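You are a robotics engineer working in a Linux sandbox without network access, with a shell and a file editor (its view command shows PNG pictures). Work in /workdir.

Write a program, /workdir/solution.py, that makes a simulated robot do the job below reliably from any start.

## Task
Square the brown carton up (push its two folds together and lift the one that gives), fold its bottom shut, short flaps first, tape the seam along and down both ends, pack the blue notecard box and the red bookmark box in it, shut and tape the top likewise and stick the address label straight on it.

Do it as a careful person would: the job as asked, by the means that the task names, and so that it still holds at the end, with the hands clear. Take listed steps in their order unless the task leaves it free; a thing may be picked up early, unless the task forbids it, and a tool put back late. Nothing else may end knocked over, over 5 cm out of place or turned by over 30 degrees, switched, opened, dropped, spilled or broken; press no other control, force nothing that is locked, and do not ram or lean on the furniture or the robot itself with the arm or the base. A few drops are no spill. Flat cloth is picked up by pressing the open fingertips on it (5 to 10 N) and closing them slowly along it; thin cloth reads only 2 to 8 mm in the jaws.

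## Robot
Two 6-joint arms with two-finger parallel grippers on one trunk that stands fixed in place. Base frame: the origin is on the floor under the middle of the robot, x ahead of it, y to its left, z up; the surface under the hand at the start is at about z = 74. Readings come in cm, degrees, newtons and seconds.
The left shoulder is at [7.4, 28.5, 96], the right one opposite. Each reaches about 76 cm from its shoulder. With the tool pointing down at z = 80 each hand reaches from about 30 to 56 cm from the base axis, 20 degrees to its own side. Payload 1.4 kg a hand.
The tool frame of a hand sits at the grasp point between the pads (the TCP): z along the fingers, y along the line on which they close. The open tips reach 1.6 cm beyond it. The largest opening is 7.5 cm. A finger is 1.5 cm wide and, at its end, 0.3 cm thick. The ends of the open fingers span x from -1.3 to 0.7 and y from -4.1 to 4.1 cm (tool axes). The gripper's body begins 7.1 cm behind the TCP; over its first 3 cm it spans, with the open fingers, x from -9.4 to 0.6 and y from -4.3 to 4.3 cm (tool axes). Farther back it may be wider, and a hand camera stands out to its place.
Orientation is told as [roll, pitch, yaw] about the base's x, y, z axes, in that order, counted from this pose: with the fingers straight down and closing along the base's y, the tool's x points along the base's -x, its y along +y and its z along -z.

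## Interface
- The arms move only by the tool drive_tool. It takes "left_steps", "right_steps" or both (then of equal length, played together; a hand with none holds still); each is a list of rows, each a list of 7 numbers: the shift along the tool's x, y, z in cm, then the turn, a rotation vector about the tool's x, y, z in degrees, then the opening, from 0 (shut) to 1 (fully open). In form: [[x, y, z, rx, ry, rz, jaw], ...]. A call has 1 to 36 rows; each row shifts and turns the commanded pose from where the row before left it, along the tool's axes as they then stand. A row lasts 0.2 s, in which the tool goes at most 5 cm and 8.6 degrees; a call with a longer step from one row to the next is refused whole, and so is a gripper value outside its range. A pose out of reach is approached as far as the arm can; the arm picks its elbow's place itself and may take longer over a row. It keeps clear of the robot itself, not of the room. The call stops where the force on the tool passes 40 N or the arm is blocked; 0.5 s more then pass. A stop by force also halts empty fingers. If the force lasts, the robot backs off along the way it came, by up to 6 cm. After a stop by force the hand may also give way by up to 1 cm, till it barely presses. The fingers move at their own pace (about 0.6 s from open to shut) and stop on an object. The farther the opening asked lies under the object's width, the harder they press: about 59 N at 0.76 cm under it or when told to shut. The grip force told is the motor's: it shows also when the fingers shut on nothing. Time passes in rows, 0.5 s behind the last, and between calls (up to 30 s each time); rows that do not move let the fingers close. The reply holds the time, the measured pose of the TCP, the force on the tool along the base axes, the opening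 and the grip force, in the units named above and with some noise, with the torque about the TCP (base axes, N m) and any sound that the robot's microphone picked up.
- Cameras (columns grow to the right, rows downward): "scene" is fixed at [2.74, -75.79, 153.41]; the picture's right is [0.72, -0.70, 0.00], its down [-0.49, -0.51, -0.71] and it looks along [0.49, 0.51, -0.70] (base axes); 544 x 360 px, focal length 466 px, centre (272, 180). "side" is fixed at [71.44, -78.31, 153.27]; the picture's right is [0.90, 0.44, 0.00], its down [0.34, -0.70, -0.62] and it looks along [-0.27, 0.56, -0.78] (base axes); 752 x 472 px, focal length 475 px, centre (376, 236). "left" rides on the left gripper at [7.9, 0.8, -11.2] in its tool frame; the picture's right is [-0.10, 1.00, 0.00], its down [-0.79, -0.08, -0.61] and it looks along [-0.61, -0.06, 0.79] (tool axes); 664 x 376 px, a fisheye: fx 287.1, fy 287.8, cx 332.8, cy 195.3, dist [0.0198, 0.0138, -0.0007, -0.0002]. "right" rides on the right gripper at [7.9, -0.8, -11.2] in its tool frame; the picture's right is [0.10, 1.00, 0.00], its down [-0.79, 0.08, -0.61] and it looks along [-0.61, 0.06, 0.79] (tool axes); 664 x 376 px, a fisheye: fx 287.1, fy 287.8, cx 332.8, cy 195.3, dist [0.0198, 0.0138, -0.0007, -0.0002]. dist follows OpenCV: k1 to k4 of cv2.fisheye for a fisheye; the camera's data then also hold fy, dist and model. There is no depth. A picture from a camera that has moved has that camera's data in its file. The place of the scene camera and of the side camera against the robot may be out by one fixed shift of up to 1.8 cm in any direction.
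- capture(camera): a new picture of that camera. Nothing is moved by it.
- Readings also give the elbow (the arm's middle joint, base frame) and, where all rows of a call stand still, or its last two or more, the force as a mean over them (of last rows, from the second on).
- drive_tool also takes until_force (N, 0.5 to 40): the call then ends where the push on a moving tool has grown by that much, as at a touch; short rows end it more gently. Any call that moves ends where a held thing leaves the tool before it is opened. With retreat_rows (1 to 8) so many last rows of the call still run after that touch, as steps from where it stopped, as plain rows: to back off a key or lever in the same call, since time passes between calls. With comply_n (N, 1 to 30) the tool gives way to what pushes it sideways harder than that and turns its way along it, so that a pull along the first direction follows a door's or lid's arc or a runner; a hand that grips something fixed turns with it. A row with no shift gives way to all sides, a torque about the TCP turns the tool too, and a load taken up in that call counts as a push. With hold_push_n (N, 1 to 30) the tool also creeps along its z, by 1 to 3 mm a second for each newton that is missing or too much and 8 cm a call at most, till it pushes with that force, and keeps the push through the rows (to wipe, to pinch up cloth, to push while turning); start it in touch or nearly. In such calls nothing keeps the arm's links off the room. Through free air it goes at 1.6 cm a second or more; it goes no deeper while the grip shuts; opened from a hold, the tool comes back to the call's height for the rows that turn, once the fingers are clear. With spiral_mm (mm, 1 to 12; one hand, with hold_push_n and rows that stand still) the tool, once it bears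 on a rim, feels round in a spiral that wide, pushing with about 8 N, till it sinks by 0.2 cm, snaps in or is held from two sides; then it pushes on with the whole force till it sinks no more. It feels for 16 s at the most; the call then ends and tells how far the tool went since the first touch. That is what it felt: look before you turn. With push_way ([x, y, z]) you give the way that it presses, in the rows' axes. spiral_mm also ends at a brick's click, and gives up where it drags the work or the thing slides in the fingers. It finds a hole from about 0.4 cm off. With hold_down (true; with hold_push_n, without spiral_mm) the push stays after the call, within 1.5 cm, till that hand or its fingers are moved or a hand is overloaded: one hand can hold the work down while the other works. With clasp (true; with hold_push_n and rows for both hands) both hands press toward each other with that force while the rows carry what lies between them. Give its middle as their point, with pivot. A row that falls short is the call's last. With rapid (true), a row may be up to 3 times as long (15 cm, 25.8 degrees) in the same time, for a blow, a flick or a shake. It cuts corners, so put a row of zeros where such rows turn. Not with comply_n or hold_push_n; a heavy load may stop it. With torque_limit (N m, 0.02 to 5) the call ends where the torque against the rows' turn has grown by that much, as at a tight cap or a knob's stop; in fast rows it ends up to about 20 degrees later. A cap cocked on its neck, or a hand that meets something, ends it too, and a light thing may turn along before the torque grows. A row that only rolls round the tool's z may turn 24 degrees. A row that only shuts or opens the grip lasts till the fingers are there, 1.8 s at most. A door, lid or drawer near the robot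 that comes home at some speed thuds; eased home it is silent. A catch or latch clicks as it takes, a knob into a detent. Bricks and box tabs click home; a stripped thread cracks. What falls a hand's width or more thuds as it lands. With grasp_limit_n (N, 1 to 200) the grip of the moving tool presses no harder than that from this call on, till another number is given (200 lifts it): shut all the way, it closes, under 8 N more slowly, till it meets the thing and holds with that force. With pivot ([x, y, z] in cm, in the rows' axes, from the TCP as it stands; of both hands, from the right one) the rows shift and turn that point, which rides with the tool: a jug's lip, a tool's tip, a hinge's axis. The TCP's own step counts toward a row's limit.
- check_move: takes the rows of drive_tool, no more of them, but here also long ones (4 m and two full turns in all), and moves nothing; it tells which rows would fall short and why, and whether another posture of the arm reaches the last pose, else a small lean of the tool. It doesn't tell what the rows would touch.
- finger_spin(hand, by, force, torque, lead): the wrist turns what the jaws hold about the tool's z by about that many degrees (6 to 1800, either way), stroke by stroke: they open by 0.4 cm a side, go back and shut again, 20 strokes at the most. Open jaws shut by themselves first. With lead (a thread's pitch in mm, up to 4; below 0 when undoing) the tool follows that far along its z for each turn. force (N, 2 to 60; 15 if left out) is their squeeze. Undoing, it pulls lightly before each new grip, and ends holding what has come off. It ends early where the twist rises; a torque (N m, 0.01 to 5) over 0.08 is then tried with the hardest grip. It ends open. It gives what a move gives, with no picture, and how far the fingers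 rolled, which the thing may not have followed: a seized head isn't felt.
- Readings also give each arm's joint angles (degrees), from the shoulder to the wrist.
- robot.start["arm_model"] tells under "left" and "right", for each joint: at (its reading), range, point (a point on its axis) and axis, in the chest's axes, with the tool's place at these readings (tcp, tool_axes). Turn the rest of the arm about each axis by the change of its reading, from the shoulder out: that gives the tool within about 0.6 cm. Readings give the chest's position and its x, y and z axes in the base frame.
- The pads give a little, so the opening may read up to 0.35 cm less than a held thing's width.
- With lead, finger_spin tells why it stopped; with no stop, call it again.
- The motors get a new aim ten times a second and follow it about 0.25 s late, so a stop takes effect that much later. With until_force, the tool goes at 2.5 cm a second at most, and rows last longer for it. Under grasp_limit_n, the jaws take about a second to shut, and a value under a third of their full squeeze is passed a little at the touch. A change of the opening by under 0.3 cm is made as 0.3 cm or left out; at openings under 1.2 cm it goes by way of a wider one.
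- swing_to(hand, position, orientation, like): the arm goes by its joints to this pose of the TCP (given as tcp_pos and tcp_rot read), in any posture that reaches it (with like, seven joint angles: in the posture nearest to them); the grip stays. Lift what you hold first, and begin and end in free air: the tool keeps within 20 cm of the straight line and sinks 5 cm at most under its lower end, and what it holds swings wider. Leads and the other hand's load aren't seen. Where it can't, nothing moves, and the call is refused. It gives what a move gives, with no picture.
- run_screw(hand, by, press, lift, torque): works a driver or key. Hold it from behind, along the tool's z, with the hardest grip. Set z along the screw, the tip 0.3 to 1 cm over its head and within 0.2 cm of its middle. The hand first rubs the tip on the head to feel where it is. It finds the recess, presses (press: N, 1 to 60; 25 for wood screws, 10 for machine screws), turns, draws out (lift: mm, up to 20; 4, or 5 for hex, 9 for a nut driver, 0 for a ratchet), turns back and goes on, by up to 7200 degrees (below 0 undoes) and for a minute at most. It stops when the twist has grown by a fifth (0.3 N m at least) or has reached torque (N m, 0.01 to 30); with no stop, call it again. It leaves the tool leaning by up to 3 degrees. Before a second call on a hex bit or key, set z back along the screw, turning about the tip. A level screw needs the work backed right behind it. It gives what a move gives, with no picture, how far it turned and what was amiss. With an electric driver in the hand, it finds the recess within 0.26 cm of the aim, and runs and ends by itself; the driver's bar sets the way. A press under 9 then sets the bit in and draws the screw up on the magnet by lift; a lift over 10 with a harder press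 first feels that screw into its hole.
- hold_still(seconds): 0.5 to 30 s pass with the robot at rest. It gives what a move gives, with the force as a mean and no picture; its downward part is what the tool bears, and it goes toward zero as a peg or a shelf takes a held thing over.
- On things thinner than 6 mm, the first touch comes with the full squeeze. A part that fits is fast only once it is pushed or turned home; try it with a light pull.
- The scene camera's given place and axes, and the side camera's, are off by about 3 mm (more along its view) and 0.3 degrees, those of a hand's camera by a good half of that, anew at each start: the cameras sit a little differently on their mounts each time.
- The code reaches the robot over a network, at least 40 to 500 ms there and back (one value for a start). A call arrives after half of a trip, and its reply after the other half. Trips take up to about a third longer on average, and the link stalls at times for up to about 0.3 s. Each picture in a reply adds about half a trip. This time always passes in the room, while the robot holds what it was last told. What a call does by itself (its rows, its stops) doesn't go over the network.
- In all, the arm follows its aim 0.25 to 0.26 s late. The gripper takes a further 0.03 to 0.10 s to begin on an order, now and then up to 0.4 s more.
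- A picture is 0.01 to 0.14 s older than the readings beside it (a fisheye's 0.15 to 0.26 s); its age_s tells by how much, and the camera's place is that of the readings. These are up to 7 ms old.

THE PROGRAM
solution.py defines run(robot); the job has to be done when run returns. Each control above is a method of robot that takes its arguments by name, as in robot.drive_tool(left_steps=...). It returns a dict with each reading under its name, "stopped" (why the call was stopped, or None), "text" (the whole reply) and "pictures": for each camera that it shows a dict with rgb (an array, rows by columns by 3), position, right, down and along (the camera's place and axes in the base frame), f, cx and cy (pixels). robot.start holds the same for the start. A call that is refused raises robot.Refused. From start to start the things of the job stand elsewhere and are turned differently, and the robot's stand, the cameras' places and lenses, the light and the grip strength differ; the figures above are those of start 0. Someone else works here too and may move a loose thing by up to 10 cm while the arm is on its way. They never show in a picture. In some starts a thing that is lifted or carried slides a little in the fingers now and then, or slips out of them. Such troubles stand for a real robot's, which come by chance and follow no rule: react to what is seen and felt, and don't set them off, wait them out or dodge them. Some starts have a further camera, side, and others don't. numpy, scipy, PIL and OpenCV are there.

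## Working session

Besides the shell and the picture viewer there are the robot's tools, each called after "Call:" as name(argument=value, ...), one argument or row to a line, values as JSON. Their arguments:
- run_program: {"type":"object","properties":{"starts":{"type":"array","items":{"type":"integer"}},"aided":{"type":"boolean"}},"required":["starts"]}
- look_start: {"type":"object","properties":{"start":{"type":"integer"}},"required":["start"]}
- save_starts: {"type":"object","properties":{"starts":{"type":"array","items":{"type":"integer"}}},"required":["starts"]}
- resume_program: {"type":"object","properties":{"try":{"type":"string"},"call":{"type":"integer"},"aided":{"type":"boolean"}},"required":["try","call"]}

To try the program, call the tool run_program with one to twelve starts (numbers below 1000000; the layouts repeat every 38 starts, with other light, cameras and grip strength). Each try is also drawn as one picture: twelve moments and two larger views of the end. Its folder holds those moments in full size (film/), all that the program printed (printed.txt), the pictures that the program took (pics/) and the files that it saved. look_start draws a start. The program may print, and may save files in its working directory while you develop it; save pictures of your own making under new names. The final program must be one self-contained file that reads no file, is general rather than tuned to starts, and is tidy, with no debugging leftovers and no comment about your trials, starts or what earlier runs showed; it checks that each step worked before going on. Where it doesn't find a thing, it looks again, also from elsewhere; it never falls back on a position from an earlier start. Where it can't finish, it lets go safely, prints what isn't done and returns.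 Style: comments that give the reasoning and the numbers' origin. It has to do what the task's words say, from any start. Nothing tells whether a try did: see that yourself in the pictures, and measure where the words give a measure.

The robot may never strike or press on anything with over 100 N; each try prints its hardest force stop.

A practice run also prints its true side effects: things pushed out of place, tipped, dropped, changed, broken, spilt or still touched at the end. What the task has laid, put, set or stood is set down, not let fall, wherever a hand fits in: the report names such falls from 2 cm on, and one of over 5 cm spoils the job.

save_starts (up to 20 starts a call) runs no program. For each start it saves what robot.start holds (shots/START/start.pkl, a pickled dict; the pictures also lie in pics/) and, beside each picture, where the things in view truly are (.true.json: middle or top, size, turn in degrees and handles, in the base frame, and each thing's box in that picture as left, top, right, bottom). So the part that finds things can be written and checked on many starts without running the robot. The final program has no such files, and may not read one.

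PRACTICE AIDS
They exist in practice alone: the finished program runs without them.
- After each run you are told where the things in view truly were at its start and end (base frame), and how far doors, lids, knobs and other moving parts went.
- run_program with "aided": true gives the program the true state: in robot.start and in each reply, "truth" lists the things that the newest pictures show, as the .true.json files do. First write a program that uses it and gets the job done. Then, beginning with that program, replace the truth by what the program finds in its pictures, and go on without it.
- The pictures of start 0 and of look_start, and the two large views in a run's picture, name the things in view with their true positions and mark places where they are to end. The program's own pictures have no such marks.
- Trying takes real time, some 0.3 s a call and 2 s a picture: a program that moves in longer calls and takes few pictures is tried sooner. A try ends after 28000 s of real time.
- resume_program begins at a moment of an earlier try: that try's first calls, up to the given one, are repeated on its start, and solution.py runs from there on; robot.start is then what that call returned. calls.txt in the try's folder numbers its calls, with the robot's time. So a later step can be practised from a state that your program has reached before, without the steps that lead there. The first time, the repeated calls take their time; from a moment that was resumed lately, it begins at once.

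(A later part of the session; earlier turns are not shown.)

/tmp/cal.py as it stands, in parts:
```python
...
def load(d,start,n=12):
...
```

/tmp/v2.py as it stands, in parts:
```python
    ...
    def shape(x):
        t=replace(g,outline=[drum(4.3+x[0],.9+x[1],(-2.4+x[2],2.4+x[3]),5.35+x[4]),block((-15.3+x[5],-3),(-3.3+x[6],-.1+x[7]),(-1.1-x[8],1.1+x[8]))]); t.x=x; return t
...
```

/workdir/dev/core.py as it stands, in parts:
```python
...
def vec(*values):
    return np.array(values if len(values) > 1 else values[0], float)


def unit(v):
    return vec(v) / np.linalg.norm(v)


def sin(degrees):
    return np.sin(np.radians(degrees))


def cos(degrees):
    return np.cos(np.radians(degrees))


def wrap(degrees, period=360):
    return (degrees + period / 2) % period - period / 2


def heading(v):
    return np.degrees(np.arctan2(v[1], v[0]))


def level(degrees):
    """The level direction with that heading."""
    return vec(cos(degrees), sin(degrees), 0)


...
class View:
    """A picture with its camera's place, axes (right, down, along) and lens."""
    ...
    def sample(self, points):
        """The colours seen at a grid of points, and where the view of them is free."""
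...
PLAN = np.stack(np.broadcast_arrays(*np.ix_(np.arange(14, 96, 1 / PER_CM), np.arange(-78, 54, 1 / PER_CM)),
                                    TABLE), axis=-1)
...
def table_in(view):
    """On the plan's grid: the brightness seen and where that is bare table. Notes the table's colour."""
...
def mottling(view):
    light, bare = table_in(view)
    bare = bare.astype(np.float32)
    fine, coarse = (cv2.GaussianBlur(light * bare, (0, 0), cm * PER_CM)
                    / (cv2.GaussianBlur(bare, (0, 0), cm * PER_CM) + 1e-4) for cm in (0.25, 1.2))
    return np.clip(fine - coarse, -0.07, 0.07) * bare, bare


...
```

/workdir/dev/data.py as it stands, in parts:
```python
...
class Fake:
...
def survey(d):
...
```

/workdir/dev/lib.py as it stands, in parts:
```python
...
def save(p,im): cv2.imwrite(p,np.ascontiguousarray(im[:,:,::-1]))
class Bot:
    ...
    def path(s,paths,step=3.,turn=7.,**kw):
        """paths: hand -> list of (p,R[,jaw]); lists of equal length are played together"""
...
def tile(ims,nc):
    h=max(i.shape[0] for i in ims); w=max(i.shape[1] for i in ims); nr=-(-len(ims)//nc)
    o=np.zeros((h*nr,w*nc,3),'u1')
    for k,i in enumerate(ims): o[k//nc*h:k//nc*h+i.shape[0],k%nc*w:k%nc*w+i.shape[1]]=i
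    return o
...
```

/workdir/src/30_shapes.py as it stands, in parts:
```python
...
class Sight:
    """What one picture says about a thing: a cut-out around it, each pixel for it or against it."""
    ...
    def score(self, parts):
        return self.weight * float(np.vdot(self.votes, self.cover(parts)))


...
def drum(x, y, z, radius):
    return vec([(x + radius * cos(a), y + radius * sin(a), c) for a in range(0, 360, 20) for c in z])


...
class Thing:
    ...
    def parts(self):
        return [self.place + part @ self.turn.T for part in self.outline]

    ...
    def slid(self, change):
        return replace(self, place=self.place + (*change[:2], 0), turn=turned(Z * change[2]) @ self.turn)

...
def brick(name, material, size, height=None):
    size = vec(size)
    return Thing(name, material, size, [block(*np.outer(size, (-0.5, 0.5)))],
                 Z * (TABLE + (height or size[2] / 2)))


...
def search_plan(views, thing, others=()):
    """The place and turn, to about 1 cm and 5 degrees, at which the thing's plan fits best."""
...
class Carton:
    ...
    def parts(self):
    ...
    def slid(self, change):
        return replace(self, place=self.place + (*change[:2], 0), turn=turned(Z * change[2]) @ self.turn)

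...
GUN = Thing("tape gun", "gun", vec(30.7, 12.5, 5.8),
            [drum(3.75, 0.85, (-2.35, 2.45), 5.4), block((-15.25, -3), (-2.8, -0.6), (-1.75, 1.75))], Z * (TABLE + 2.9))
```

```bash
cd /workdir; for r in 036 037 038 039 040 041 046; do echo "#### $r"; sed -n '/^def run/,$p' runs/${r}_*/solution.py | cut -c1-260; done; cat lg vw pv
```

```text
#### 036
def run(robot):
    a=begin(robot,32); st('')
    c,d,n,u=tframe(); W=things()+[Box(c,turned(Z*heading(d)),vec(12.8,7.6,12.2))]
    n=np.cross(d,Z); sg={'left':-1,'right':1}
    H={h:hinge(h+' bottom flap') for h in HANDS}
    def on(h,phi,lean,jaw,r=5.2,side=0,F=0,hd=None):
        i=(d if hd is None else level(hd))*sg[h]
        R=turned(np.cross(Z,i)*lean)@pointing(heading(i*sg[h])-90,40)
        return tips_at(H[h]+r*(i*sin(phi)+Z*cos(phi))+side*(i*cos(lean)-Z*sin(lean)),R,jaw,F*(i*cos(phi)-Z*sin(phi)))
    a.move(left=a.aim['left'].shifted(Z*4))
    hd=heading(d)+10
    for h in HANDS: a.travel(h,on(h,0,0,.7,10,hd=hd),W)
    st('pre'); a.move(**{h:on(h,0,0,.7,hd=hd) for h in HANDS}); st('in')
    a.move(**{h:on(h,0,0,0,hd=hd) for h in HANDS});a.move(**{h:on(h,0,0,0,hd=hd) for h in HANDS}); st('shut')
    a.move(**{h:on(h,0,0,0) for h in HANDS}); st('sq'); cap('left','right')
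    a.move(right=on('right',0,0,.4,side=1.4)); st('open')
    for phi in(10,20,30,45,60,80,95,80,60,40,20,60,100,115,125,135,145,110,90,70):
        a.move(step=1.5,right=on('right',phi,np.interp(phi,[0,100],[0,-20]),np.interp(phi,[0,30],[.4,.6]),side=np.interp(phi,[0,30],[1.4,2.1]))); st(f'{phi}')
        if phi in(135,): cap('right','side')
    cap('right','side')
#### 037
def run(robot):
    a=begin(robot,36); st('')
    c,d,n,u=tframe(); n=np.cross(d,Z); sg={'left':-1,'right':1}
    H={h:hinge(h+' bottom flap') for h in HANDS}; L=a.aim['left']
    def on(h,phi,lean,jaw,r=5.5,side=0,F=0):
        i=d*sg[h]
        R=turned(np.cross(Z,i)*lean)@pointing(heading(d)-90,40); e=i*cos(lean)-Z*sin(lean)
        A=tips_at(H[h]+r*(i*sin(phi)+Z*cos(phi))+side*e,R,jaw,F*(i*cos(phi)-Z*sin(phi))); A.contact=TIP-side*e@R
        return A
    a.move(right=on('right',0,0,.4,side=1.3)); st('open')
    F=2
    for phi in(5,10,20,30,45,60,75,90,80,70,60,50,40,30,60,90,105,120,135,145,125,110,90,70):
        up=len(sys.argv)>=0 and (not 'prev' in dir() or phi>prev); prev=phi
        for k in range(3 if up else 1):
            if not up: F=0
            R=on('right',phi,np.interp(phi,[0,100],[0,-20]),np.interp(phi,[0,30],[.4,.6]),side=np.interp(phi,[0,30],[1.3,2.05]),F=F)
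            a.move(step=1.,right=R,left=replace(L,force=-level(heading(d))*(R.force@d)))
            lag=phi-ang('right bottom flap')
            if lag<4 or F>11: break
            F+=min(2,lag*.15)
        st(f'{phi} F={F:.1f} {f1(push("right"))}',hands='right')
        if phi in(135,): cap('right','side')
    cap('right','side')
#### 038
def run(robot):
    a=begin(robot,36); st('')
    c,d,n,u=tframe(); n=np.cross(d,Z); I={'left':-d,'right':d}
    H={h:hinge(h+' bottom flap') for h in HANDS}; L=a.aim['left']
    Fs=lambda p:np.interp(p,[0,12,60,100,135],[0,6,6,4.5,4.5])
    def on(h,phi,F=None):
        R=turned(np.cross(Z,I[h])*np.interp(phi,[0,100],[0,-20]))@pointing(heading(d)-90,40)
        return fold(H[h],I[h],R,phi,.35,Fs(phi) if F is None else F)
    a.move(right=on('right',0))
    P=(6,12,20,30); R=[on('right',p) for p in P]
    a.move(step=1,right=R,left=[replace(L,force=-d*(r.force@d)) for r in R]); st('r30')
    a.move(step=1,left=[on('left',p,6) for p in(12,20,30)]); st('l30')
    for P in((45,60),(75,90),(105,120,135)): a.move(step=1,**{h:[on(h,p) for p in P] for h in HANDS}); st(f'{P[-1]}')
    S.hold_still(seconds=2)
    a.move(step=2,**{h:[on(h,120,0),on(h,90,0),on(h,70,0),on(h,70,0).shifted(Z*8)] for h in HANDS}); st('up'); cap('side')
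    c,d,n,u=tframe(); n=np.cross(d,Z); I={'left':n,'right':-n}; H={'right':hinge('back bottom flap'),'left':hinge('front bottom flap')}
    W=things()+[Box(c,turned(Z*heading(d)),vec(11,7.6,12.2))]
    Fl=lambda p:np.interp(p,[0,12,60,90],[0,8,8,7])
    def lo(h,phi,jaw=.35,F=None,r=6):
        s=1 if h=='right' else -1
        return fold(H[h]-d*s*np.interp(phi,[40,90],[0,2.5]),I[h],pointing(heading(d*s)-(25 if s>0 else 0),50),phi,jaw,Fl(phi) if F is None else F,r)
    for h in HANDS: print(h,[round(slack(a.joints(h,lo(h,p)))) for p in(0,45,90)])
    def over(h): return replace(lo(h,0,0,r=10),jaw=.6,contact=TIP)
    for h in HANDS: a.travel(h,over(h),W)
    a.move(**{h:over(h).shifted(-Z*4) for h in HANDS}); a.move(**{h:lo(h,0) for h in HANDS}); st('L0')
    for pf,pn,j in((12,12,.35),(25,25,.35),(40,50,.35),(50,70,0),(70,90,0),(90,90,0)):
        a.move(step=1,left=lo('left',pf),right=lo('right',pn,j,r=np.interp(pn,[50,90],[6,5]))); st(f'L{pf} {f1(push("left"))} {f1(push("right"))}')
    cap('side','left','right')
#### 039
def run(robot):
    a=begin(robot,38); st('')
    c,d,n,u=tframe(); n=np.cross(d,Z); I={'left':-d,'right':d}
    H={h:hinge(h+' bottom flap') for h in HANDS}
    def on(h,phi,F):
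        R=turned(np.cross(Z,I[h])*-20)@pointing(heading(d)-90,40)
        return fold(H[h],I[h],R,phi,.35,F)
    def both(*pf): a.move(step=1.5,**{h:[on(h,*p) for p in pf] for h in HANDS})
    def s(t): print(t,S.r['t'],ang('left bottom flap'),ang('right bottom flap'),ang('left wall'),ang('front bottom flap'),ang('back bottom flap'),f1(push('left')),f1(push('right')))
    for T,F in((0,5),(0,5),(10,5),(25,5),(0,9)):
        both((100,3),(120,4),(137,F)); s('in')
        if T: S.hold_still(seconds=T)
        both((120,0),(90,0),(55,0)); s(f'hold {T} F {F}')
    S.hold_still(seconds=20); s('later')
#### 040
def run(robot):
    a=begin(robot,39); st('')
    a.move(**{h:a.aim[h].shifted(Z*7) for h in HANDS})
    c,d,n,u=tframe(); n=np.cross(d,Z); I={'left':n,'right':-n}; H={'right':hinge('back bottom flap'),'left':hinge('front bottom flap')}
    W=things()+[Box(c,turned(Z*heading(d)),vec(11,7.6,12.2))]
    def lo(h,phi,F,jaw=.35,r=6):
        s=1 if h=='right' else -1
        return fold(H[h],I[h],pointing(heading(d*s)-(25 if s>0 else 0),50),phi,jaw,F,r)
    def over(h): return replace(lo(h,0,0,0,r=10),jaw=.6,contact=TIP)
    for h in HANDS: a.travel(h,over(h),W)
    a.move(**{h:over(h).shifted(-Z*4) for h in HANDS}); a.move(**{h:lo(h,0,0) for h in HANDS}); st('L0')
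    for p,F in((8,6),(12,9),(18,10),(25,11),(30,12),(35,14),(35,16)):
        a.move(step=1,**{h:lo(h,p,F) for h in HANDS}); st(f'L{p} {f1(push("left"))} {f1(push("right"))}',())
        if ang('front bottom flap')>32: break
    cap('side','left','right')
#### 041
def run(robot):
    a=begin(robot,40); st(''); S.T.setdefault('red tape gun',{'centre':[54.5,-47.6,76.9],'yaw':10,'size':[31,13,5.8]})
    c,d,n,u=tframe(); n=np.cross(d,Z); I={'left':n,'right':-n}; H={'right':hinge('back bottom flap'),'left':hinge('front bottom flap')}
    def lo(h,phi,F,jaw=.35,r=6,s0=0):
        s=1 if h=='right' else -1
        return fold(H[h]-d*s*s0,I[h],pointing(heading(d*s)-(25 if s>0 else 0),50),phi,jaw,F,r)
    for pl,pr,F,j,s0 in((50,65,7,.35,1),(55,80,6,0,2),(70,90,6,0,3),(90,90,5,0,3)):
        a.move(step=1,left=lo('left',pl,F,s0=s0),right=lo('right',pr,F,j,5,s0)); st(f'L{pl} {f1(push("left"))} {f1(push("right"))}',())
    mid=(H['left']+H['right'])/2+Z*.3
    def hold(F,s=3): return tips_at(mid+d*s,pointing(heading(-d),50),.35,-Z*F)
    a.move(step=1,left=hold(10),right=lo('right',90,0,0,5,3)); st('hold')
    a.move(right=a.aim['right'].backed(6))
    for F in(10,7,5,3,10): a.move(step=1,left=hold(F)); st(f'F{F} {f1(push("left"))}','left')
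    cap('side','scene'); h='right'
    t=S.T['red tape gun']; G=turned(Z*t['yaw']); P=vec(*t['centre'][:2],76.7)+G@vec(14.3,-5.15,0)
    W=things()+[Box(c-Z*3.5,turned(Z*heading(d)),vec(11,7.6,9))]
    gp,gR=lib.grip(0,20,20.5); g=Aim(P+G@gp,G@gR,.7)
    a.travel(h,g.shifted(Z*10),W); a.move(right=g); a.grip(h,0); g.jaw=0; a.load[h]=gunload(gp,gR); a.move(right=g.shifted(Z*4),step=1)
    G2=turned(Z*55); p2=vec(38,-55,76.7); g=Aim(p2,G2@gR,0)
    a.move(right=[g.shifted(Z*4)]); a.move(right=g,step=1); a.load[h]=Load(); a.grip(h,.7); a.move(right=a.aim[h].shifted(Z*10))
    g=Aim(p2+G2@(GP-gp),G2@GR,.7); W=things(['red tape gun'])+W[-1:]+[on_table(p2+level(55)*6,55,(31,13,6))]
    a.travel(h,g.shifted(Z*10),W); a.move(right=g); a.grip(h,0); g.jaw=0; a.load[h]=gunload(GP,GR); a.move(right=g.shifted(Z*8),step=1); cap('side','scene'); glog(); st()
    for hd in(95,):
      for s,z,l in((-11.6,-5,-5),(-11.6,1.1,0),(0,1.1,30),(11.6,1.1,55),(11.6,-5,55),(11.6,-5,20)):
        q=a.joints(h,gaim(mid+d*s+Z*z,lib.gunR(d,l))); print(s,z,l,q.round(),round(slack(q)),a.clearance(h,q,[]).round(1))
#### 046
def run(robot):
    global GR
    a=begin(robot,41); st(''); h='right'
    GR=turned(Z*6)@GR; glog()
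    c,d,n,u=tframe(); n=np.cross(d,Z); mid=vec(c[0],c[1],91.2)+Z*1.3-X*.7
    W=things(['red tape gun'])+[Box(c-Z*3.5,turned(Z*heading(d)),vec(11,7.6,9))]
    def g(s,z,l,fd=0,fz=0): return gaim(mid+d*s+Z*z,lib.gunR(d,l),d*fd+Z*fz)
    a.move(left=replace(a.aim['left'],force=-Z*12))
    a.travel(h,g(-16,-5,-35),W); cap('scene'); glog('pre')
    a.move(right=g(-11.5,-5,-35,1),step=1); cap('scene'); glog('touch')
    a.move(right=g(-11.5,-5,-35,5),step=.7); cap('scene'); glog('press')
    a.move(right=g(-11.5,-2,-30,5),step=.7); cap('scene'); glog('up'); st()
    a.move(right=[g(-11.5,0,-20,4),g(-11,1.6,-10,2)],step=.7); cap('scene'); glog('edge')
    a.move(right=[g(-8.5,1.4,0,1,0),g(-8,1.1,5,0,-6)],step=.7); cap('scene'); glog('top'); st()
    a.move(right=g(-4,1.1,10,1,-6),step=.7); cap('scene','side'); glog('roll'); st()
#!/bin/bash
d=$(ls -d /workdir/runs/* | tail -1); [ -n "$1" ] && d=$(ls -d /workdir/runs/$(printf %03d $1)_*)
cat $d/log.txt
#!/usr/bin/env python3
"""vw RUN cam n x y z fov [px]: the last n pictures of that camera, centred on a point"""
import sys; sys.path.insert(0,'/workdir/dev')
from lib import *
a=sys.argv[1:]; n=int(a[2]); px=int(a[7]) if len(a)>7 else 400
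ps=[p for c in a[1].split(',') for p in pics(a[0],c)[-n:]]
save('/workdir/v/a.png',tile([look(p,A([float(v) for v in a[3:6]]),float(a[6]),px) for p in ps],min(len(ps),1300//px)))
#!/usr/bin/env python3
"""pv RUN cam[,cam] n [cols] [scale]: the last n raw pictures"""
import sys; sys.path.insert(0,'/workdir/dev')
from lib import *
a=sys.argv[1:]; ps=[p['rgb'] for c in a[1].split(',') for p in pics(a[0],c)[-int(a[2]):]]
k=float(a[4]) if len(a)>4 else 1
save('/workdir/v/a.png',tile([cv2.resize(p,None,fx=k,fy=k,interpolation=cv2.INTER_AREA) for p in ps],int(a[3]) if len(a)>3 else 2))
```

View /workdir/start0/pics/000_side.png

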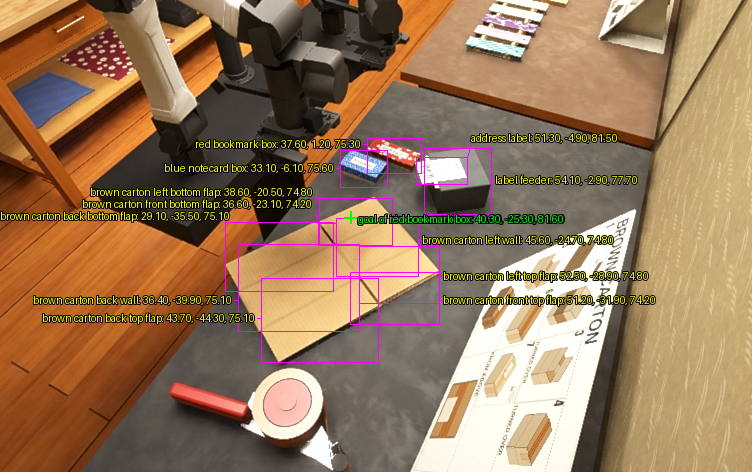

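```bash
cd /workdir; python3 - <<'E'
import json,glob,numpy as np
for s in range(38):
    T={t['name']:t for f in glob.glob(f'shots/{s}/pics/*.true.json') for t in json.load(open(f))['things']}
    def g(n):
        t=T.get(n)
        return '   ?            ' if not t else f"({t['centre'][0]:3.0f},{t['centre'][1]:4.0f},{t.get('yaw',0):5.0f})"
    c=T.get('brown carton'); 
    if c: m=np.array(c['centre'][:2])+7.2*np.array([np.cos(np.radians(c['yaw'])),np.sin(np.radians(c['yaw']))]); cs=f"({m[0]:3.0f},{m[1]:4.0f},{(c['yaw']+180)%360:4.0f})"
    else: cs='?'
    print(s,'C',cs,'B',g('blue notecard box'),'R',g('red bookmark box'),'L',g('address label'),'G',g('red tape gun'),'lf',g('carton leaflet'), 'side' if glob.glob(f'shots/{s}/pics/*side.png') else '')
print(list(T))
E
```

```text
0 C ? B ( 33,  -6,  -93) R ( 38,   1,  -94) L ( 51,  -5,  -54) G    ?             lf    ?             side
1 C ( 36,  -7,  56) B ( 38,  30, -178) R ( 24,  19, -161) L ( 48,  21,  -59) G    ?             lf    ?             side
2 C ( 40, -15,  81) B ( 37,  19,  -68) R ( 45,  34,  -93) L ( 58,  18,  -97) G    ?             lf    ?             side
3 C ( 36, -25, 108) B ( 40,   6,   78) R ( 32,  23,  -78) L ( 55,   2,  -60) G    ?             lf    ?             side
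4 C ( 45, -13,  68) B ( 43,  16, -149) R ( 45,  31,  113) L ( 54,  14,  -62) G    ?             lf    ?             side
5 C ( 46, -17, 101) B ( 40,  10,  -91) R ( 42,  21, -135) L ( 55,  14, -114) G    ?             lf    ?             side
6 C ( 48, -18,  91) B ( 37,   6,    6) R ( 50,  25, -172) L ( 62,  10, -101) G    ?             lf    ?             side
7 C ( 38, -26,  83) B ( 34,   3,  108) R ( 28,  18,   76) L ( 50,   6,  -63) G    ?             lf    ?             side
8 C ( 41, -19,  84) B ( 36,  11,  -56) R ( 39,  27, -160) L ( 58,   4,  -74) G    ?             lf    ?             side
9 C ( 47, -17,  90) B ( 46,   7,   20) R ( 54,  26,  -74) L ( 57,  14,  -90) G    ?             lf    ?             side
10 C ( 49, -23,  75) B ( 47,   4,   78) R ( 48,  20,  161) L ( 57,   9,  -90) G    ?             lf    ?             side
11 C ( 49, -17, 104) B ( 47,   7,   94) R ( 49,  16,   67) L ( 61,   9,  -76) G    ?             lf    ?             side
12 C ( 52, -20, 100) B ( 43,   8, -165) R ( 49,  23,   41) L ( 68,  11, -121) G    ?             lf    ?             side
13 C ( 48, -33,  77) B ( 39,  -6,   32) R ( 41,  10,  -18) L ( 52,  -1,  -85) G    ?             lf    ?             side
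14 C ( 45, -26,  94) B ( 48,  23,  -79) R ( 45,   4,   -4) L ( 64,   7, -102) G ( 50, -53,   10) lf    ?             side
15 C ( 45, -16,  72) B ( 40,  10,   64) R ( 42,  30,  -73) L ( 58,  18,  -97) G    ?             lf    ?             side
16 C ( 30, -26, 100) B ( 43,  -0,  -18) R ( 27,   5,  -14) L ( 54,   1,  -86) G    ?             lf    ?             side
17 C ( 41, -17, 113) B ( 40,  11,   97) R ( 46,  24,  -98) L ( 55,  11, -117) G ( 44, -48,   10) lf    ?             side
18 C ( 53, -18, 181) B ( 44,   5, -154) R ( 41,  21,  110) L ( 59,  10,  -69) G ( 50, -48,   10) lf    ?             side
19 C ( 51, -15, 101) B ( 50,  12,  -12) R ( 46,  33,  -91) L ( 64,   8,  -95) G    ?             lf    ?             side
20 C ( 46, -32,  22) B ( 44,   1,  -13) R ( 57,  20,  -91) L ( 60,   4,  -67) G    ?             lf    ?             side
21 C ( 47, -16,  97) B ( 51,  20,  103) R ( 40,  17, -173) L ( 68,   5,  -98) G    ?             lf    ?             side
22 C ( 42, -14, 105) B ( 46,  12,   58) R ( 34,  17,  170) L ( 50,  26,  -58) G    ?             lf    ?             side
23 C ( 51, -25, 123) B ( 47,  21,   62) R ( 36,  16,   -8) L ( 59,  12, -108) G    ?             lf    ?             side
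24 C ( 50, -26,  63) B ( 45,   3,  -96) R ( 50,  14,  -59) L ( 63,   8, -117) G    ?             lf    ?             side
25 C ( 54, -31, 107) B ( 43,  -3,  128) R ( 42,  16,  171) L ( 57,   7,  -66) G    ?             lf    ?             side
26 C ( 48, -23,  86) B ( 32,  -2,   36) R ( 40,  14,  -97) L ( 54,   9,  -75) G    ?             lf    ?             side
27 C ( 42, -27,  90) B ( 31,  -4,  110) R ( 42,  11,  179) L ( 52,   4,  -90) G ( 44, -58,   10) lf    ?             side
28 C ( 42, -32,  90) B ( 37,  -6,   62) R ( 32,  12,  -59) L ( 52,  -1,  -90) G    ?             lf    ?             side
29 C ( 34, -27,  90) B ( 28,   1, -135) R ( 32,  22, -118) L ( 51,  -5,  -60) G    ?             lf    ?             side
30 C ( 49, -16, 105) B ( 58,  29,  112) R ( 41,  15,  -58) L ( 61,  10,  -53) G ( 50, -43,   10) lf    ?             side
31 C ( 47, -25, 110) B ( 56,   5,  132) R ( 48,  22, -119) L ( 68,   2,  -74) G    ?             lf    ?             side
32 C ( 48, -30, 106) B ( 43,   4,  -77) R ( 48,  21,  -60) L ( 53,  -1,  -94) G    ?             lf    ?             side
33 C ( 47, -22,  90) B ( 41,  21,   99) R ( 42,  10,  139) L ( 57,   9,  -90) G    ?             lf    ?             side
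34 C ( 43, -20, 103) B ( 43,  22,  -25) R ( 35,   7,    5) L ( 52,  14,  -80) G    ?             lf    ?             side
35 C ? B ( 40,  -1,   44) R ( 40,  16,  -74) L ( 55,   9, -119) G    ?             lf    ?             side
36 C ( 39, -29,  55) B ( 35,  -0, -100) R ( 36,  15, -111) L ( 54,   7,  -63) G    ?             lf    ?             side
37 C ( 33, -18, 106) B ( 38,  11,   95) R ( 30,  26,  134) L ( 52,  13,  -98) G    ?             lf    ?             side
['brown carton', 'blue notecard box', 'brown carton inside', 'red bookmark box', 'address label', 'brown carton left wall', 'brown carton left bottom flap', 'brown carton left top flap', 'brown carton front bottom flap', 'brown carton front top flap', 'brown carton back wall', 'brown carton back bottom flap', 'brown carton back top flap', 'brown carton right wall', 'brown carton right bottom flap', 'label feeder']
```

```bash
cd /workdir; cat > /tmp/t1.py <<'E'
import sys,time; sys.path.insert(0,'/workdir/dev')
from data import *
ims=[]
for d in sorted(glob.glob('runs/054_*')):
    T,V,e=survey(d)
    M=[mottling(v) for v in V]
    m=np.array([x[0] for x in M]); b=np.array([x[1] for x in M])
    s=m.sum(0); q=(m**2).sum(0); n=b.sum(0)
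    num=cv2.blur(s*s-q,(9,9)); den=cv2.blur(q*np.maximum(n-1,0),(9,9))
    C=num/(den+1e-4)
    col=np.zeros(PLAN.shape); w=np.zeros(PLAN.shape[:2])
    for v in V:
        c,f=v.sample(PLAN); r=PLAN-v.place; k=f*np.maximum(-r[...,2]/np.linalg.norm(r,axis=-1)-.3,0)**2; col+=c*k[...,None]; w+=k
    col/=w[...,None]+1e-6
    g=np.repeat(np.clip(C*255,0,255)[...,None],3,-1)
    ims+=[np.ascontiguousarray(x[::-1,::-1]).astype('u1') for x in(col,g)]
    print(d,T['red tape gun']['centre'],{k:v for k,v in T.get('carton leaflet',{}).items() if k!='box'},T['label feeder']['centre'],T['label feeder']['yaw'],T['address label']['yaw'])
lib.save('v/a.png',lib.tile(ims,4))
E
python3 /tmp/t1.py
```

```text
runs/054_start10 [49.5, -52.6, 76.9] {'name': 'carton leaflet', 'centre': [87.0, -22.0, 87.3], 'size': [42.0, 19.3, 26.5], 'yaw': -90.0, 'tilt': 0, 'foot_top_z': [74.0, 100.5]} [60.2, 9.0, 77.7] -90.0 -90.0
runs/054_start14 [49.5, -52.6, 76.9] {'name': 'carton leaflet', 'centre': [79.5, -26.3, 87.3], 'size': [42.0, 19.3, 26.5], 'yaw': -93.0, 'tilt': 0, 'foot_top_z': [74.0, 100.5]} [67.5, 5.9, 77.7] -102.0 -102.0
runs/054_start18 [49.5, -47.6, 76.9] {'name': 'carton leaflet', 'centre': [85.4, -17.8, 87.3], 'size': [42.0, 19.3, 26.5], 'yaw': -88.0, 'tilt': 0, 'foot_top_z': [74.0, 100.5]} [62.5, 11.8, 77.7] -69.0 -69.0
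runs/054_start20 [49.5, -57.6, 76.9] {'name': 'carton leaflet', 'centre': [83.2, -27.3, 87.3], 'size': [42.0, 19.3, 26.5], 'yaw': -97.0, 'tilt': 0, 'foot_top_z': [74.0, 100.5]} [63.4, 5.1, 77.7] -67.0 -67.0
runs/054_start37 [39.5, -47.6, 76.9] {'name': 'carton leaflet', 'centre': [75.6, -14.8, 87.3], 'size': [42.0, 19.3, 26.5], 'yaw': -86.0, 'tilt': 0, 'foot_top_z': [74.0, 100.5]} [55.4, 12.4, 77.7] -98.0 -98.0
runs/054_start5 [49.5, -47.6, 76.9] {'name': 'carton leaflet', 'centre': [84.2, -20.5, 87.3], 'size': [42.0, 19.3, 26.5], 'yaw': -88.0, 'tilt': 0, 'foot_top_z': [74.0, 100.5]} [58.3, 12.8, 77.7] -114.0 -114.0
```

View /workdir/v/a.png

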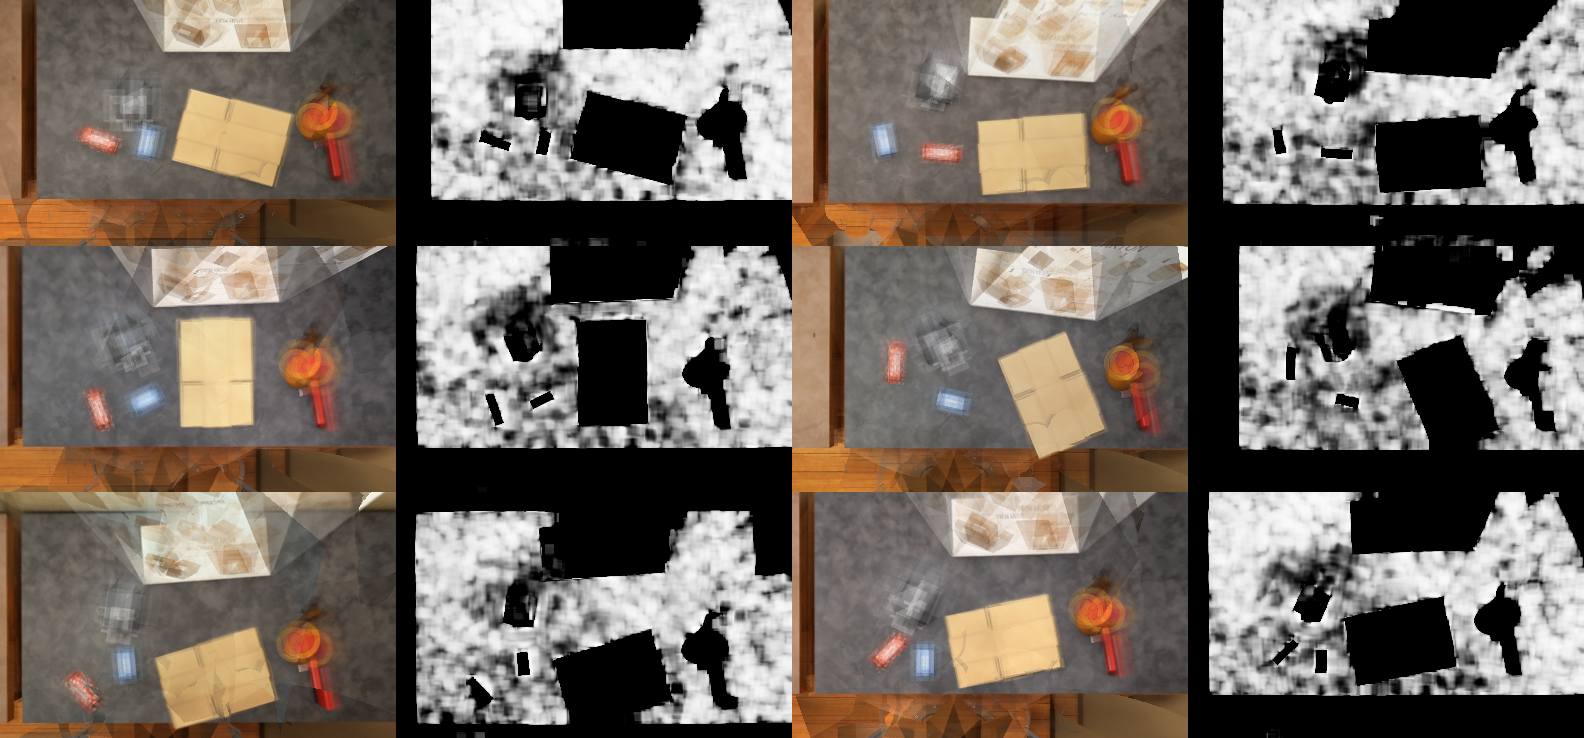

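```bash
cd /workdir
cat > /tmp/lay.py <<'E'
import sys; sys.path.insert(0,'/workdir/dev')
from data import *
out={}; ims=[]
for s in range(38):
    st=Fake(s).start; V=[View(c,st['pictures'][c]) for c in('scene','side') if c in st['pictures']]
    T={t['name']:t for f in glob.glob(f'shots/{s}/pics/*.true.json') for t in json.load(open(f))['things']}
    for v in V: table_in(v)
    g=search_plan(V[1:],GUN); gx=round((g.place[0]-.5+.5)/5)*5-.5; gy=round((g.place[1]+2.6)/5)*5-2.6
    l=search_plan(V[1:],brick('leaflet','white',(2,42,1)))
    c=T.get('brown carton')
    if c: cp=vec(c['centre'])+7.2*level(c['yaw']); cy=(c['yaw']+180)%360
    else:
        w=T['brown carton back wall']; L=T['brown carton left wall']; d=unit((vec(L['centre'])-w['centre'])*(1,1,0)); cp=vec(w['centre'])+7.2*d; cy=heading(d)
    print(s,g.place[:2],round(g.yaw),gx,gy,'| lf',l.place[:2],round(wrap(l.yaw,180)),'| feeder-edge',round(T['address label']['centre'][0]-gx+20.5), T.get('red tape gun',{}).get('centre'))
    out[s]=dict(gun=(gx,gy,10),leaf=(*l.place[:2],wrap(l.yaw,180)),edge=gx-20.5,carton=(*cp[:2],cy),**{k:(*T[n]['centre'][:2],T[n]['yaw']) for k,n in(('blue','blue notecard box'),('red','red bookmark box'),('label','address label'))})
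pickle.dump(out,open('dev/layouts.pkl','wb'))
E
python3 /tmp/lay.py
```

```text
0 [21. 17.] 90 19.5 17.4 | lf [81. -7.] -36 | feeder-edge 52 None
1 [ 40. -42.] 18 39.5 -42.6 | lf [78. 21.] -54 | feeder-edge 29 None
2 [19. 37.] 66 19.5 37.4 | lf [ 83. -13.] 36 | feeder-edge 59 None
3 [ 20. -31.] 96 19.5 -32.6 | lf [ 78. -14.] 0 | feeder-edge 56 None
4 [19. 41.] 72 19.5 42.4 | lf [ 78. -10.] 30 | feeder-edge 56 None
5 [24. 32.] 90 24.5 32.4 | lf [ 76. -26.] 42 | feeder-edge 51 None
6 [ 51. -48.] 24 49.5 -47.6 | lf [ 82. -22.] 42 | feeder-edge 33 None
7 [ 40. -51.] -6 39.5 -52.6 | lf [80. 17.] -48 | feeder-edge 30 None
8 [20. 15.] -102 19.5 17.4 | lf [ 84. -54.] 36 | feeder-edge 59 None
9 [24. -9.] 90 24.5 -7.6 | lf [ 79. -18.] 0 | feeder-edge 53 None
10 [ 50. -49.] -24 49.5 -47.6 | lf [ 79. -20.] 0 | feeder-edge 28 None
11 [ 50. -48.] 18 49.5 -47.6 | lf [ 79. -63.] 30 | feeder-edge 32 None
12 [22. -3.] -90 19.5 -2.6 | lf [ 92. -46.] 0 | feeder-edge 69 None
13 [21.  4.] 90 19.5 2.4 | lf [ 80. -35.] 0 | feeder-edge 53 None
14 [29. 44.] 174 29.5 42.4 | lf [ 86. -57.] 48 | feeder-edge 55 [49.5, -52.6, 76.9]
15 [26.  2.] 90 24.5 2.4 | lf [ 79. -61.] 24 | feeder-edge 54 None
16 [ 41. -57.] 12 39.5 -57.6 | lf [ 67. -31.] -6 | feeder-edge 35 None
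17 [20. 33.] -114 19.5 32.4 | lf [ 80. -26.] 24 | feeder-edge 56 [44.5, -47.6, 76.9]
18 [27. -0.] 90 24.5 2.4 | lf [ 88. -58.] 30 | feeder-edge 55 [49.5, -47.6, 76.9]
19 [26.  6.] 90 24.5 7.4 | lf [ 84. -31.] 24 | feeder-edge 60 None
20 [ 49. -58.] 18 49.5 -57.6 | lf [ 80. -64.] 24 | feeder-edge 31 None
21 [30. 12.] 90 29.5 12.4 | lf [ 91. -25.] 0 | feeder-edge 59 None
22 [ 45. -43.] 24 44.5 -42.6 | lf [ 76. -15.] 36 | feeder-edge 26 None
23 [ 50. -52.] 12 49.5 -52.6 | lf [ 76. -29.] -12 | feeder-edge 30 None
24 [ 55. -54.] 18 54.5 -52.6 | lf [ 87. -65.] 24 | feeder-edge 29 None
25 [ 55. -59.] 30 54.5 -57.6 | lf [ 79. -35.] -12 | feeder-edge 23 None
26 [21.  2.] -126 19.5 2.4 | lf [ 78. -33.] 18 | feeder-edge 55 None
27 [28. 39.] 174 29.5 37.4 | lf [ 75. -28.] 0 | feeder-edge 43 [44.5, -57.6, 76.9]
28 [21.  5.] 90 19.5 7.4 | lf [ 86. -35.] 36 | feeder-edge 53 None
29 [ 41. -57.] 24 39.5 -57.6 | lf [ 79. -27.] 36 | feeder-edge 32 None
30 [26. 13.] 90 24.5 12.4 | lf [ 80. -63.] 30 | feeder-edge 57 [49.5, -42.6, 76.9]
31 [ 55. -53.] 24 54.5 -52.6 | lf [ 94. -57.] 0 | feeder-edge 34 None
32 [ 56. -57.] 12 54.5 -57.6 | lf [ 77. -34.] -6 | feeder-edge 19 None
33 [ 50. -53.] 18 49.5 -52.6 | lf [ 86. -31.] 0 | feeder-edge 28 None
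34 [23. 18.] 96 24.5 17.4 | lf [ 88. -59.] 36 | feeder-edge 48 None
35 [ 25. -55.] 90 24.5 -52.6 | lf [92. -6.] 0 | feeder-edge 51 None
36 [ 22. -18.] -114 19.5 -17.6 | lf [ 70. -27.] 0 | feeder-edge 55 None
37 [ 33. -50.] -138 34.5 -47.6 | lf [ 80. -51.] 36 | feeder-edge 38 None
```

```bash
cd /workdir; cat > /tmp/lay.py <<'E'
import sys; sys.path.insert(0,'/workdir/dev')
from data import *
out=pickle.load(open('dev/layouts.pkl','rb')); o=[]
for s in range(38):
    st=Fake(s).start; V=[View(c,st['pictures'][c]) for c in('side',) if c in st['pictures']]
    for v in V: table_in(v)
    S=Sight(V[0],vec(47,-52,77),32,'red')
    H=replace(GUN,outline=[GUN.outline[1],drum(3.75,.85,(2.4,2.45),3.5)])
    _,gx,gy=max((S.score(H.slid((x,y,10)).parts()),x,y) for x in np.arange(39.5,55,5) for y in np.arange(-62.6,-42,5))
    S=Sight(V[0],vec(75,-22,75),36,'white')
    def sc(x,y,a):
        f=lambda dx:S.score(brick('l','white',(2,42,.1)).slid((x+dx,y,a)).parts()); return f(1)-f(-1.5)
    _,lx,ly,la=max((sc(x,y,a),x,y,a) for x in range(62,86) for y in range(-38,-4,3) for a in(-8,-4,0,4,8))
    out[s].update(gun=(gx,gy,10),edge=gx-20.5,leaf=(lx,ly,la)); o.append(f"{s}: g({gx},{gy:.0f}) l({lx},{ly},{la}) fe{out[s]['label'][0]-gx+20.5:.0f}")
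print('; '.join(o))
pickle.dump(out,open('dev/layouts.pkl','wb'))
E
python3 /tmp/lay.py; cat /tmp/s1.py
```

```text
0: g(44.5,-63) l(69,-38,0) fe27; 1: g(39.5,-43) l(62,-8,8) fe29; 2: g(44.5,-43) l(67,-17,-8) fe34; 3: g(44.5,-53) l(65,-26,0) fe31; 4: g(44.5,-43) l(68,-11,4) fe30; 5: g(54.5,-43) l(84,-38,8) fe21; 6: g(49.5,-48) l(69,-26,0) fe33; 7: g(39.5,-53) l(66,-17,4) fe30; 8: g(39.5,-53) l(72,-17,-4) fe39; 9: g(49.5,-48) l(77,-17,0) fe28; 10: g(49.5,-53) l(78,-20,0) fe28; 11: g(49.5,-48) l(71,-26,-4) fe32; 12: g(54.5,-53) l(80,-38,4) fe34; 13: g(54.5,-63) l(72,-26,0) fe18; 14: g(49.5,-53) l(72,-23,-4) fe35; 15: g(49.5,-48) l(71,-26,-4) fe29; 16: g(39.5,-58) l(65,-32,-4) fe35; 17: g(44.5,-48) l(68,-26,-8) fe31; 18: g(49.5,-48) l(77,-20,4) fe30; 19: g(49.5,-48) l(74,-26,-4) fe35; 20: g(49.5,-58) l(73,-29,-8) fe31; 21: g(54.5,-48) l(82,-17,0) fe34; 22: g(44.5,-43) l(67,-20,0) fe26; 23: g(49.5,-53) l(75,-29,-8) fe30; 24: g(54.5,-53) l(78,-29,-4) fe29; 25: g(54.5,-58) l(77,-38,-8) fe23; 26: g(44.5,-58) l(68,-29,-8) fe30; 27: g(54.5,-58) l(74,-29,0) fe18; 28: g(44.5,-63) l(73,-35,0) fe28; 29: g(39.5,-58) l(66,-29,-4) fe32; 30: g(49.5,-43) l(70,-26,-4) fe32; 31: g(54.5,-53) l(76,-32,0) fe34; 32: g(54.5,-58) l(76,-38,-8) fe19; 33: g(49.5,-53) l(78,-23,0) fe28; 34: g(49.5,-58) l(76,-26,-4) fe23; 35: g(49.5,-58) l(74,-17,0) fe26; 36: g(44.5,-58) l(69,-29,0) fe30; 37: g(39.5,-48) l(67,-17,0) fe33
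import sys; sys.path.insert(0,'/workdir/dev')
from core import *
import lib
GUNB=vec([(x,3.45,0,1.8) for x in(-28,-25,-22,-19)]+[(-10+3*cos(k),6.05+3*sin(k),z,2.4) for k in range(0,360,60) for z in(-.8,.8)]+[(-1,1,z,2.2) for z in(-1,1)]+[(-4,1.5,0,2.5),(-16,2.5,0,2.5)])
def gunq(c,hd,top,path,a=15):
    GP,GR=lib.grip(1,a,20); d=level(hd); q=[]
    for s,z,l in path:
        G=lib.gunR(d,l); P=vec(*c,top)+d*s+Z*z; q.append(joints_for('right',P+G@GP,G@GR))
    q=vec(q); balls=np.r_[hand_balls(.3),np.c_[(GUNB[:,:3]-GP)@GR,GUNB[:,3]]]
    C,r=Posture('right',q).balls(balls)
    return q,C,r
FIRST=[(-15,-4.5,-30),(-11.8,-4.5,-30),(-11,1.1,-10),(-5,1.1,0)]
LAST=[(8,1.1,40),(12.5,1,48),(12,-5.5,48),(13,-5,25),(16,3,25)]
OR=[(t,k,r) for t in range(-135,61,15) for k in(15,30,45,60) for r in(-90,-45,0,45,90)]
ORM=[pointing(*o) for o in OR]
def hold(c,hd,top,pts,C,r):
    d=level(hd); n=np.cross(d,Z); best=(-99,)
    C=C.reshape(-1,3); r=np.tile(r,len(C)//len(r))
    for s,m in pts:
        p=vec(*c,top)+d*s+n*m
        q=vec([joints_for('left',p-R@TIP,R) for R in ORM]); sl=slack(q); ok=np.where(sl>10)[0]
        if not len(ok): continue
        L,lr=Posture('left',q[ok]).balls(hand_balls(0))
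        gap=(np.linalg.norm(L[:,:,None]-C,axis=-1)-lr[:,None]-r).min(axis=(1,2))
        gap=np.minimum(gap,(CHEST.distance(L[:,2:])-lr[2:]).min(axis=1))
        i=gap.argmax()
        if gap[i]>best[0]: best=(round(gap[i],1),(s,m),OR[ok[i]],int(sl[ok[i]]))
    return best
if __name__=='__main__':
  for hd in(105,120,135,150):
    for c in[(x,y) for x in(38,44,50) for y in(-22,-14,-6)]:
        o=[]
        for top in(91.2,84.4):
            q,C,r=gunq(c,hd,top,FIRST+LAST); sl=slack(q).min(); ch=(CHEST.distance(C[:,2:])-r[2:]).min(); tb=(C[...,2]-r).min()-74
            o.append(f'sl{sl:.0f} ch{ch:.0f} tb{tb:.0f}')
            if sl>5: o.append(str(hold(c,hd,top,[(s,m) for s in(-8,-2,4) for m in(-5.5,5.5)],C[4:],r)).replace('np.float64',''))
        print(hd,c,*o)
```

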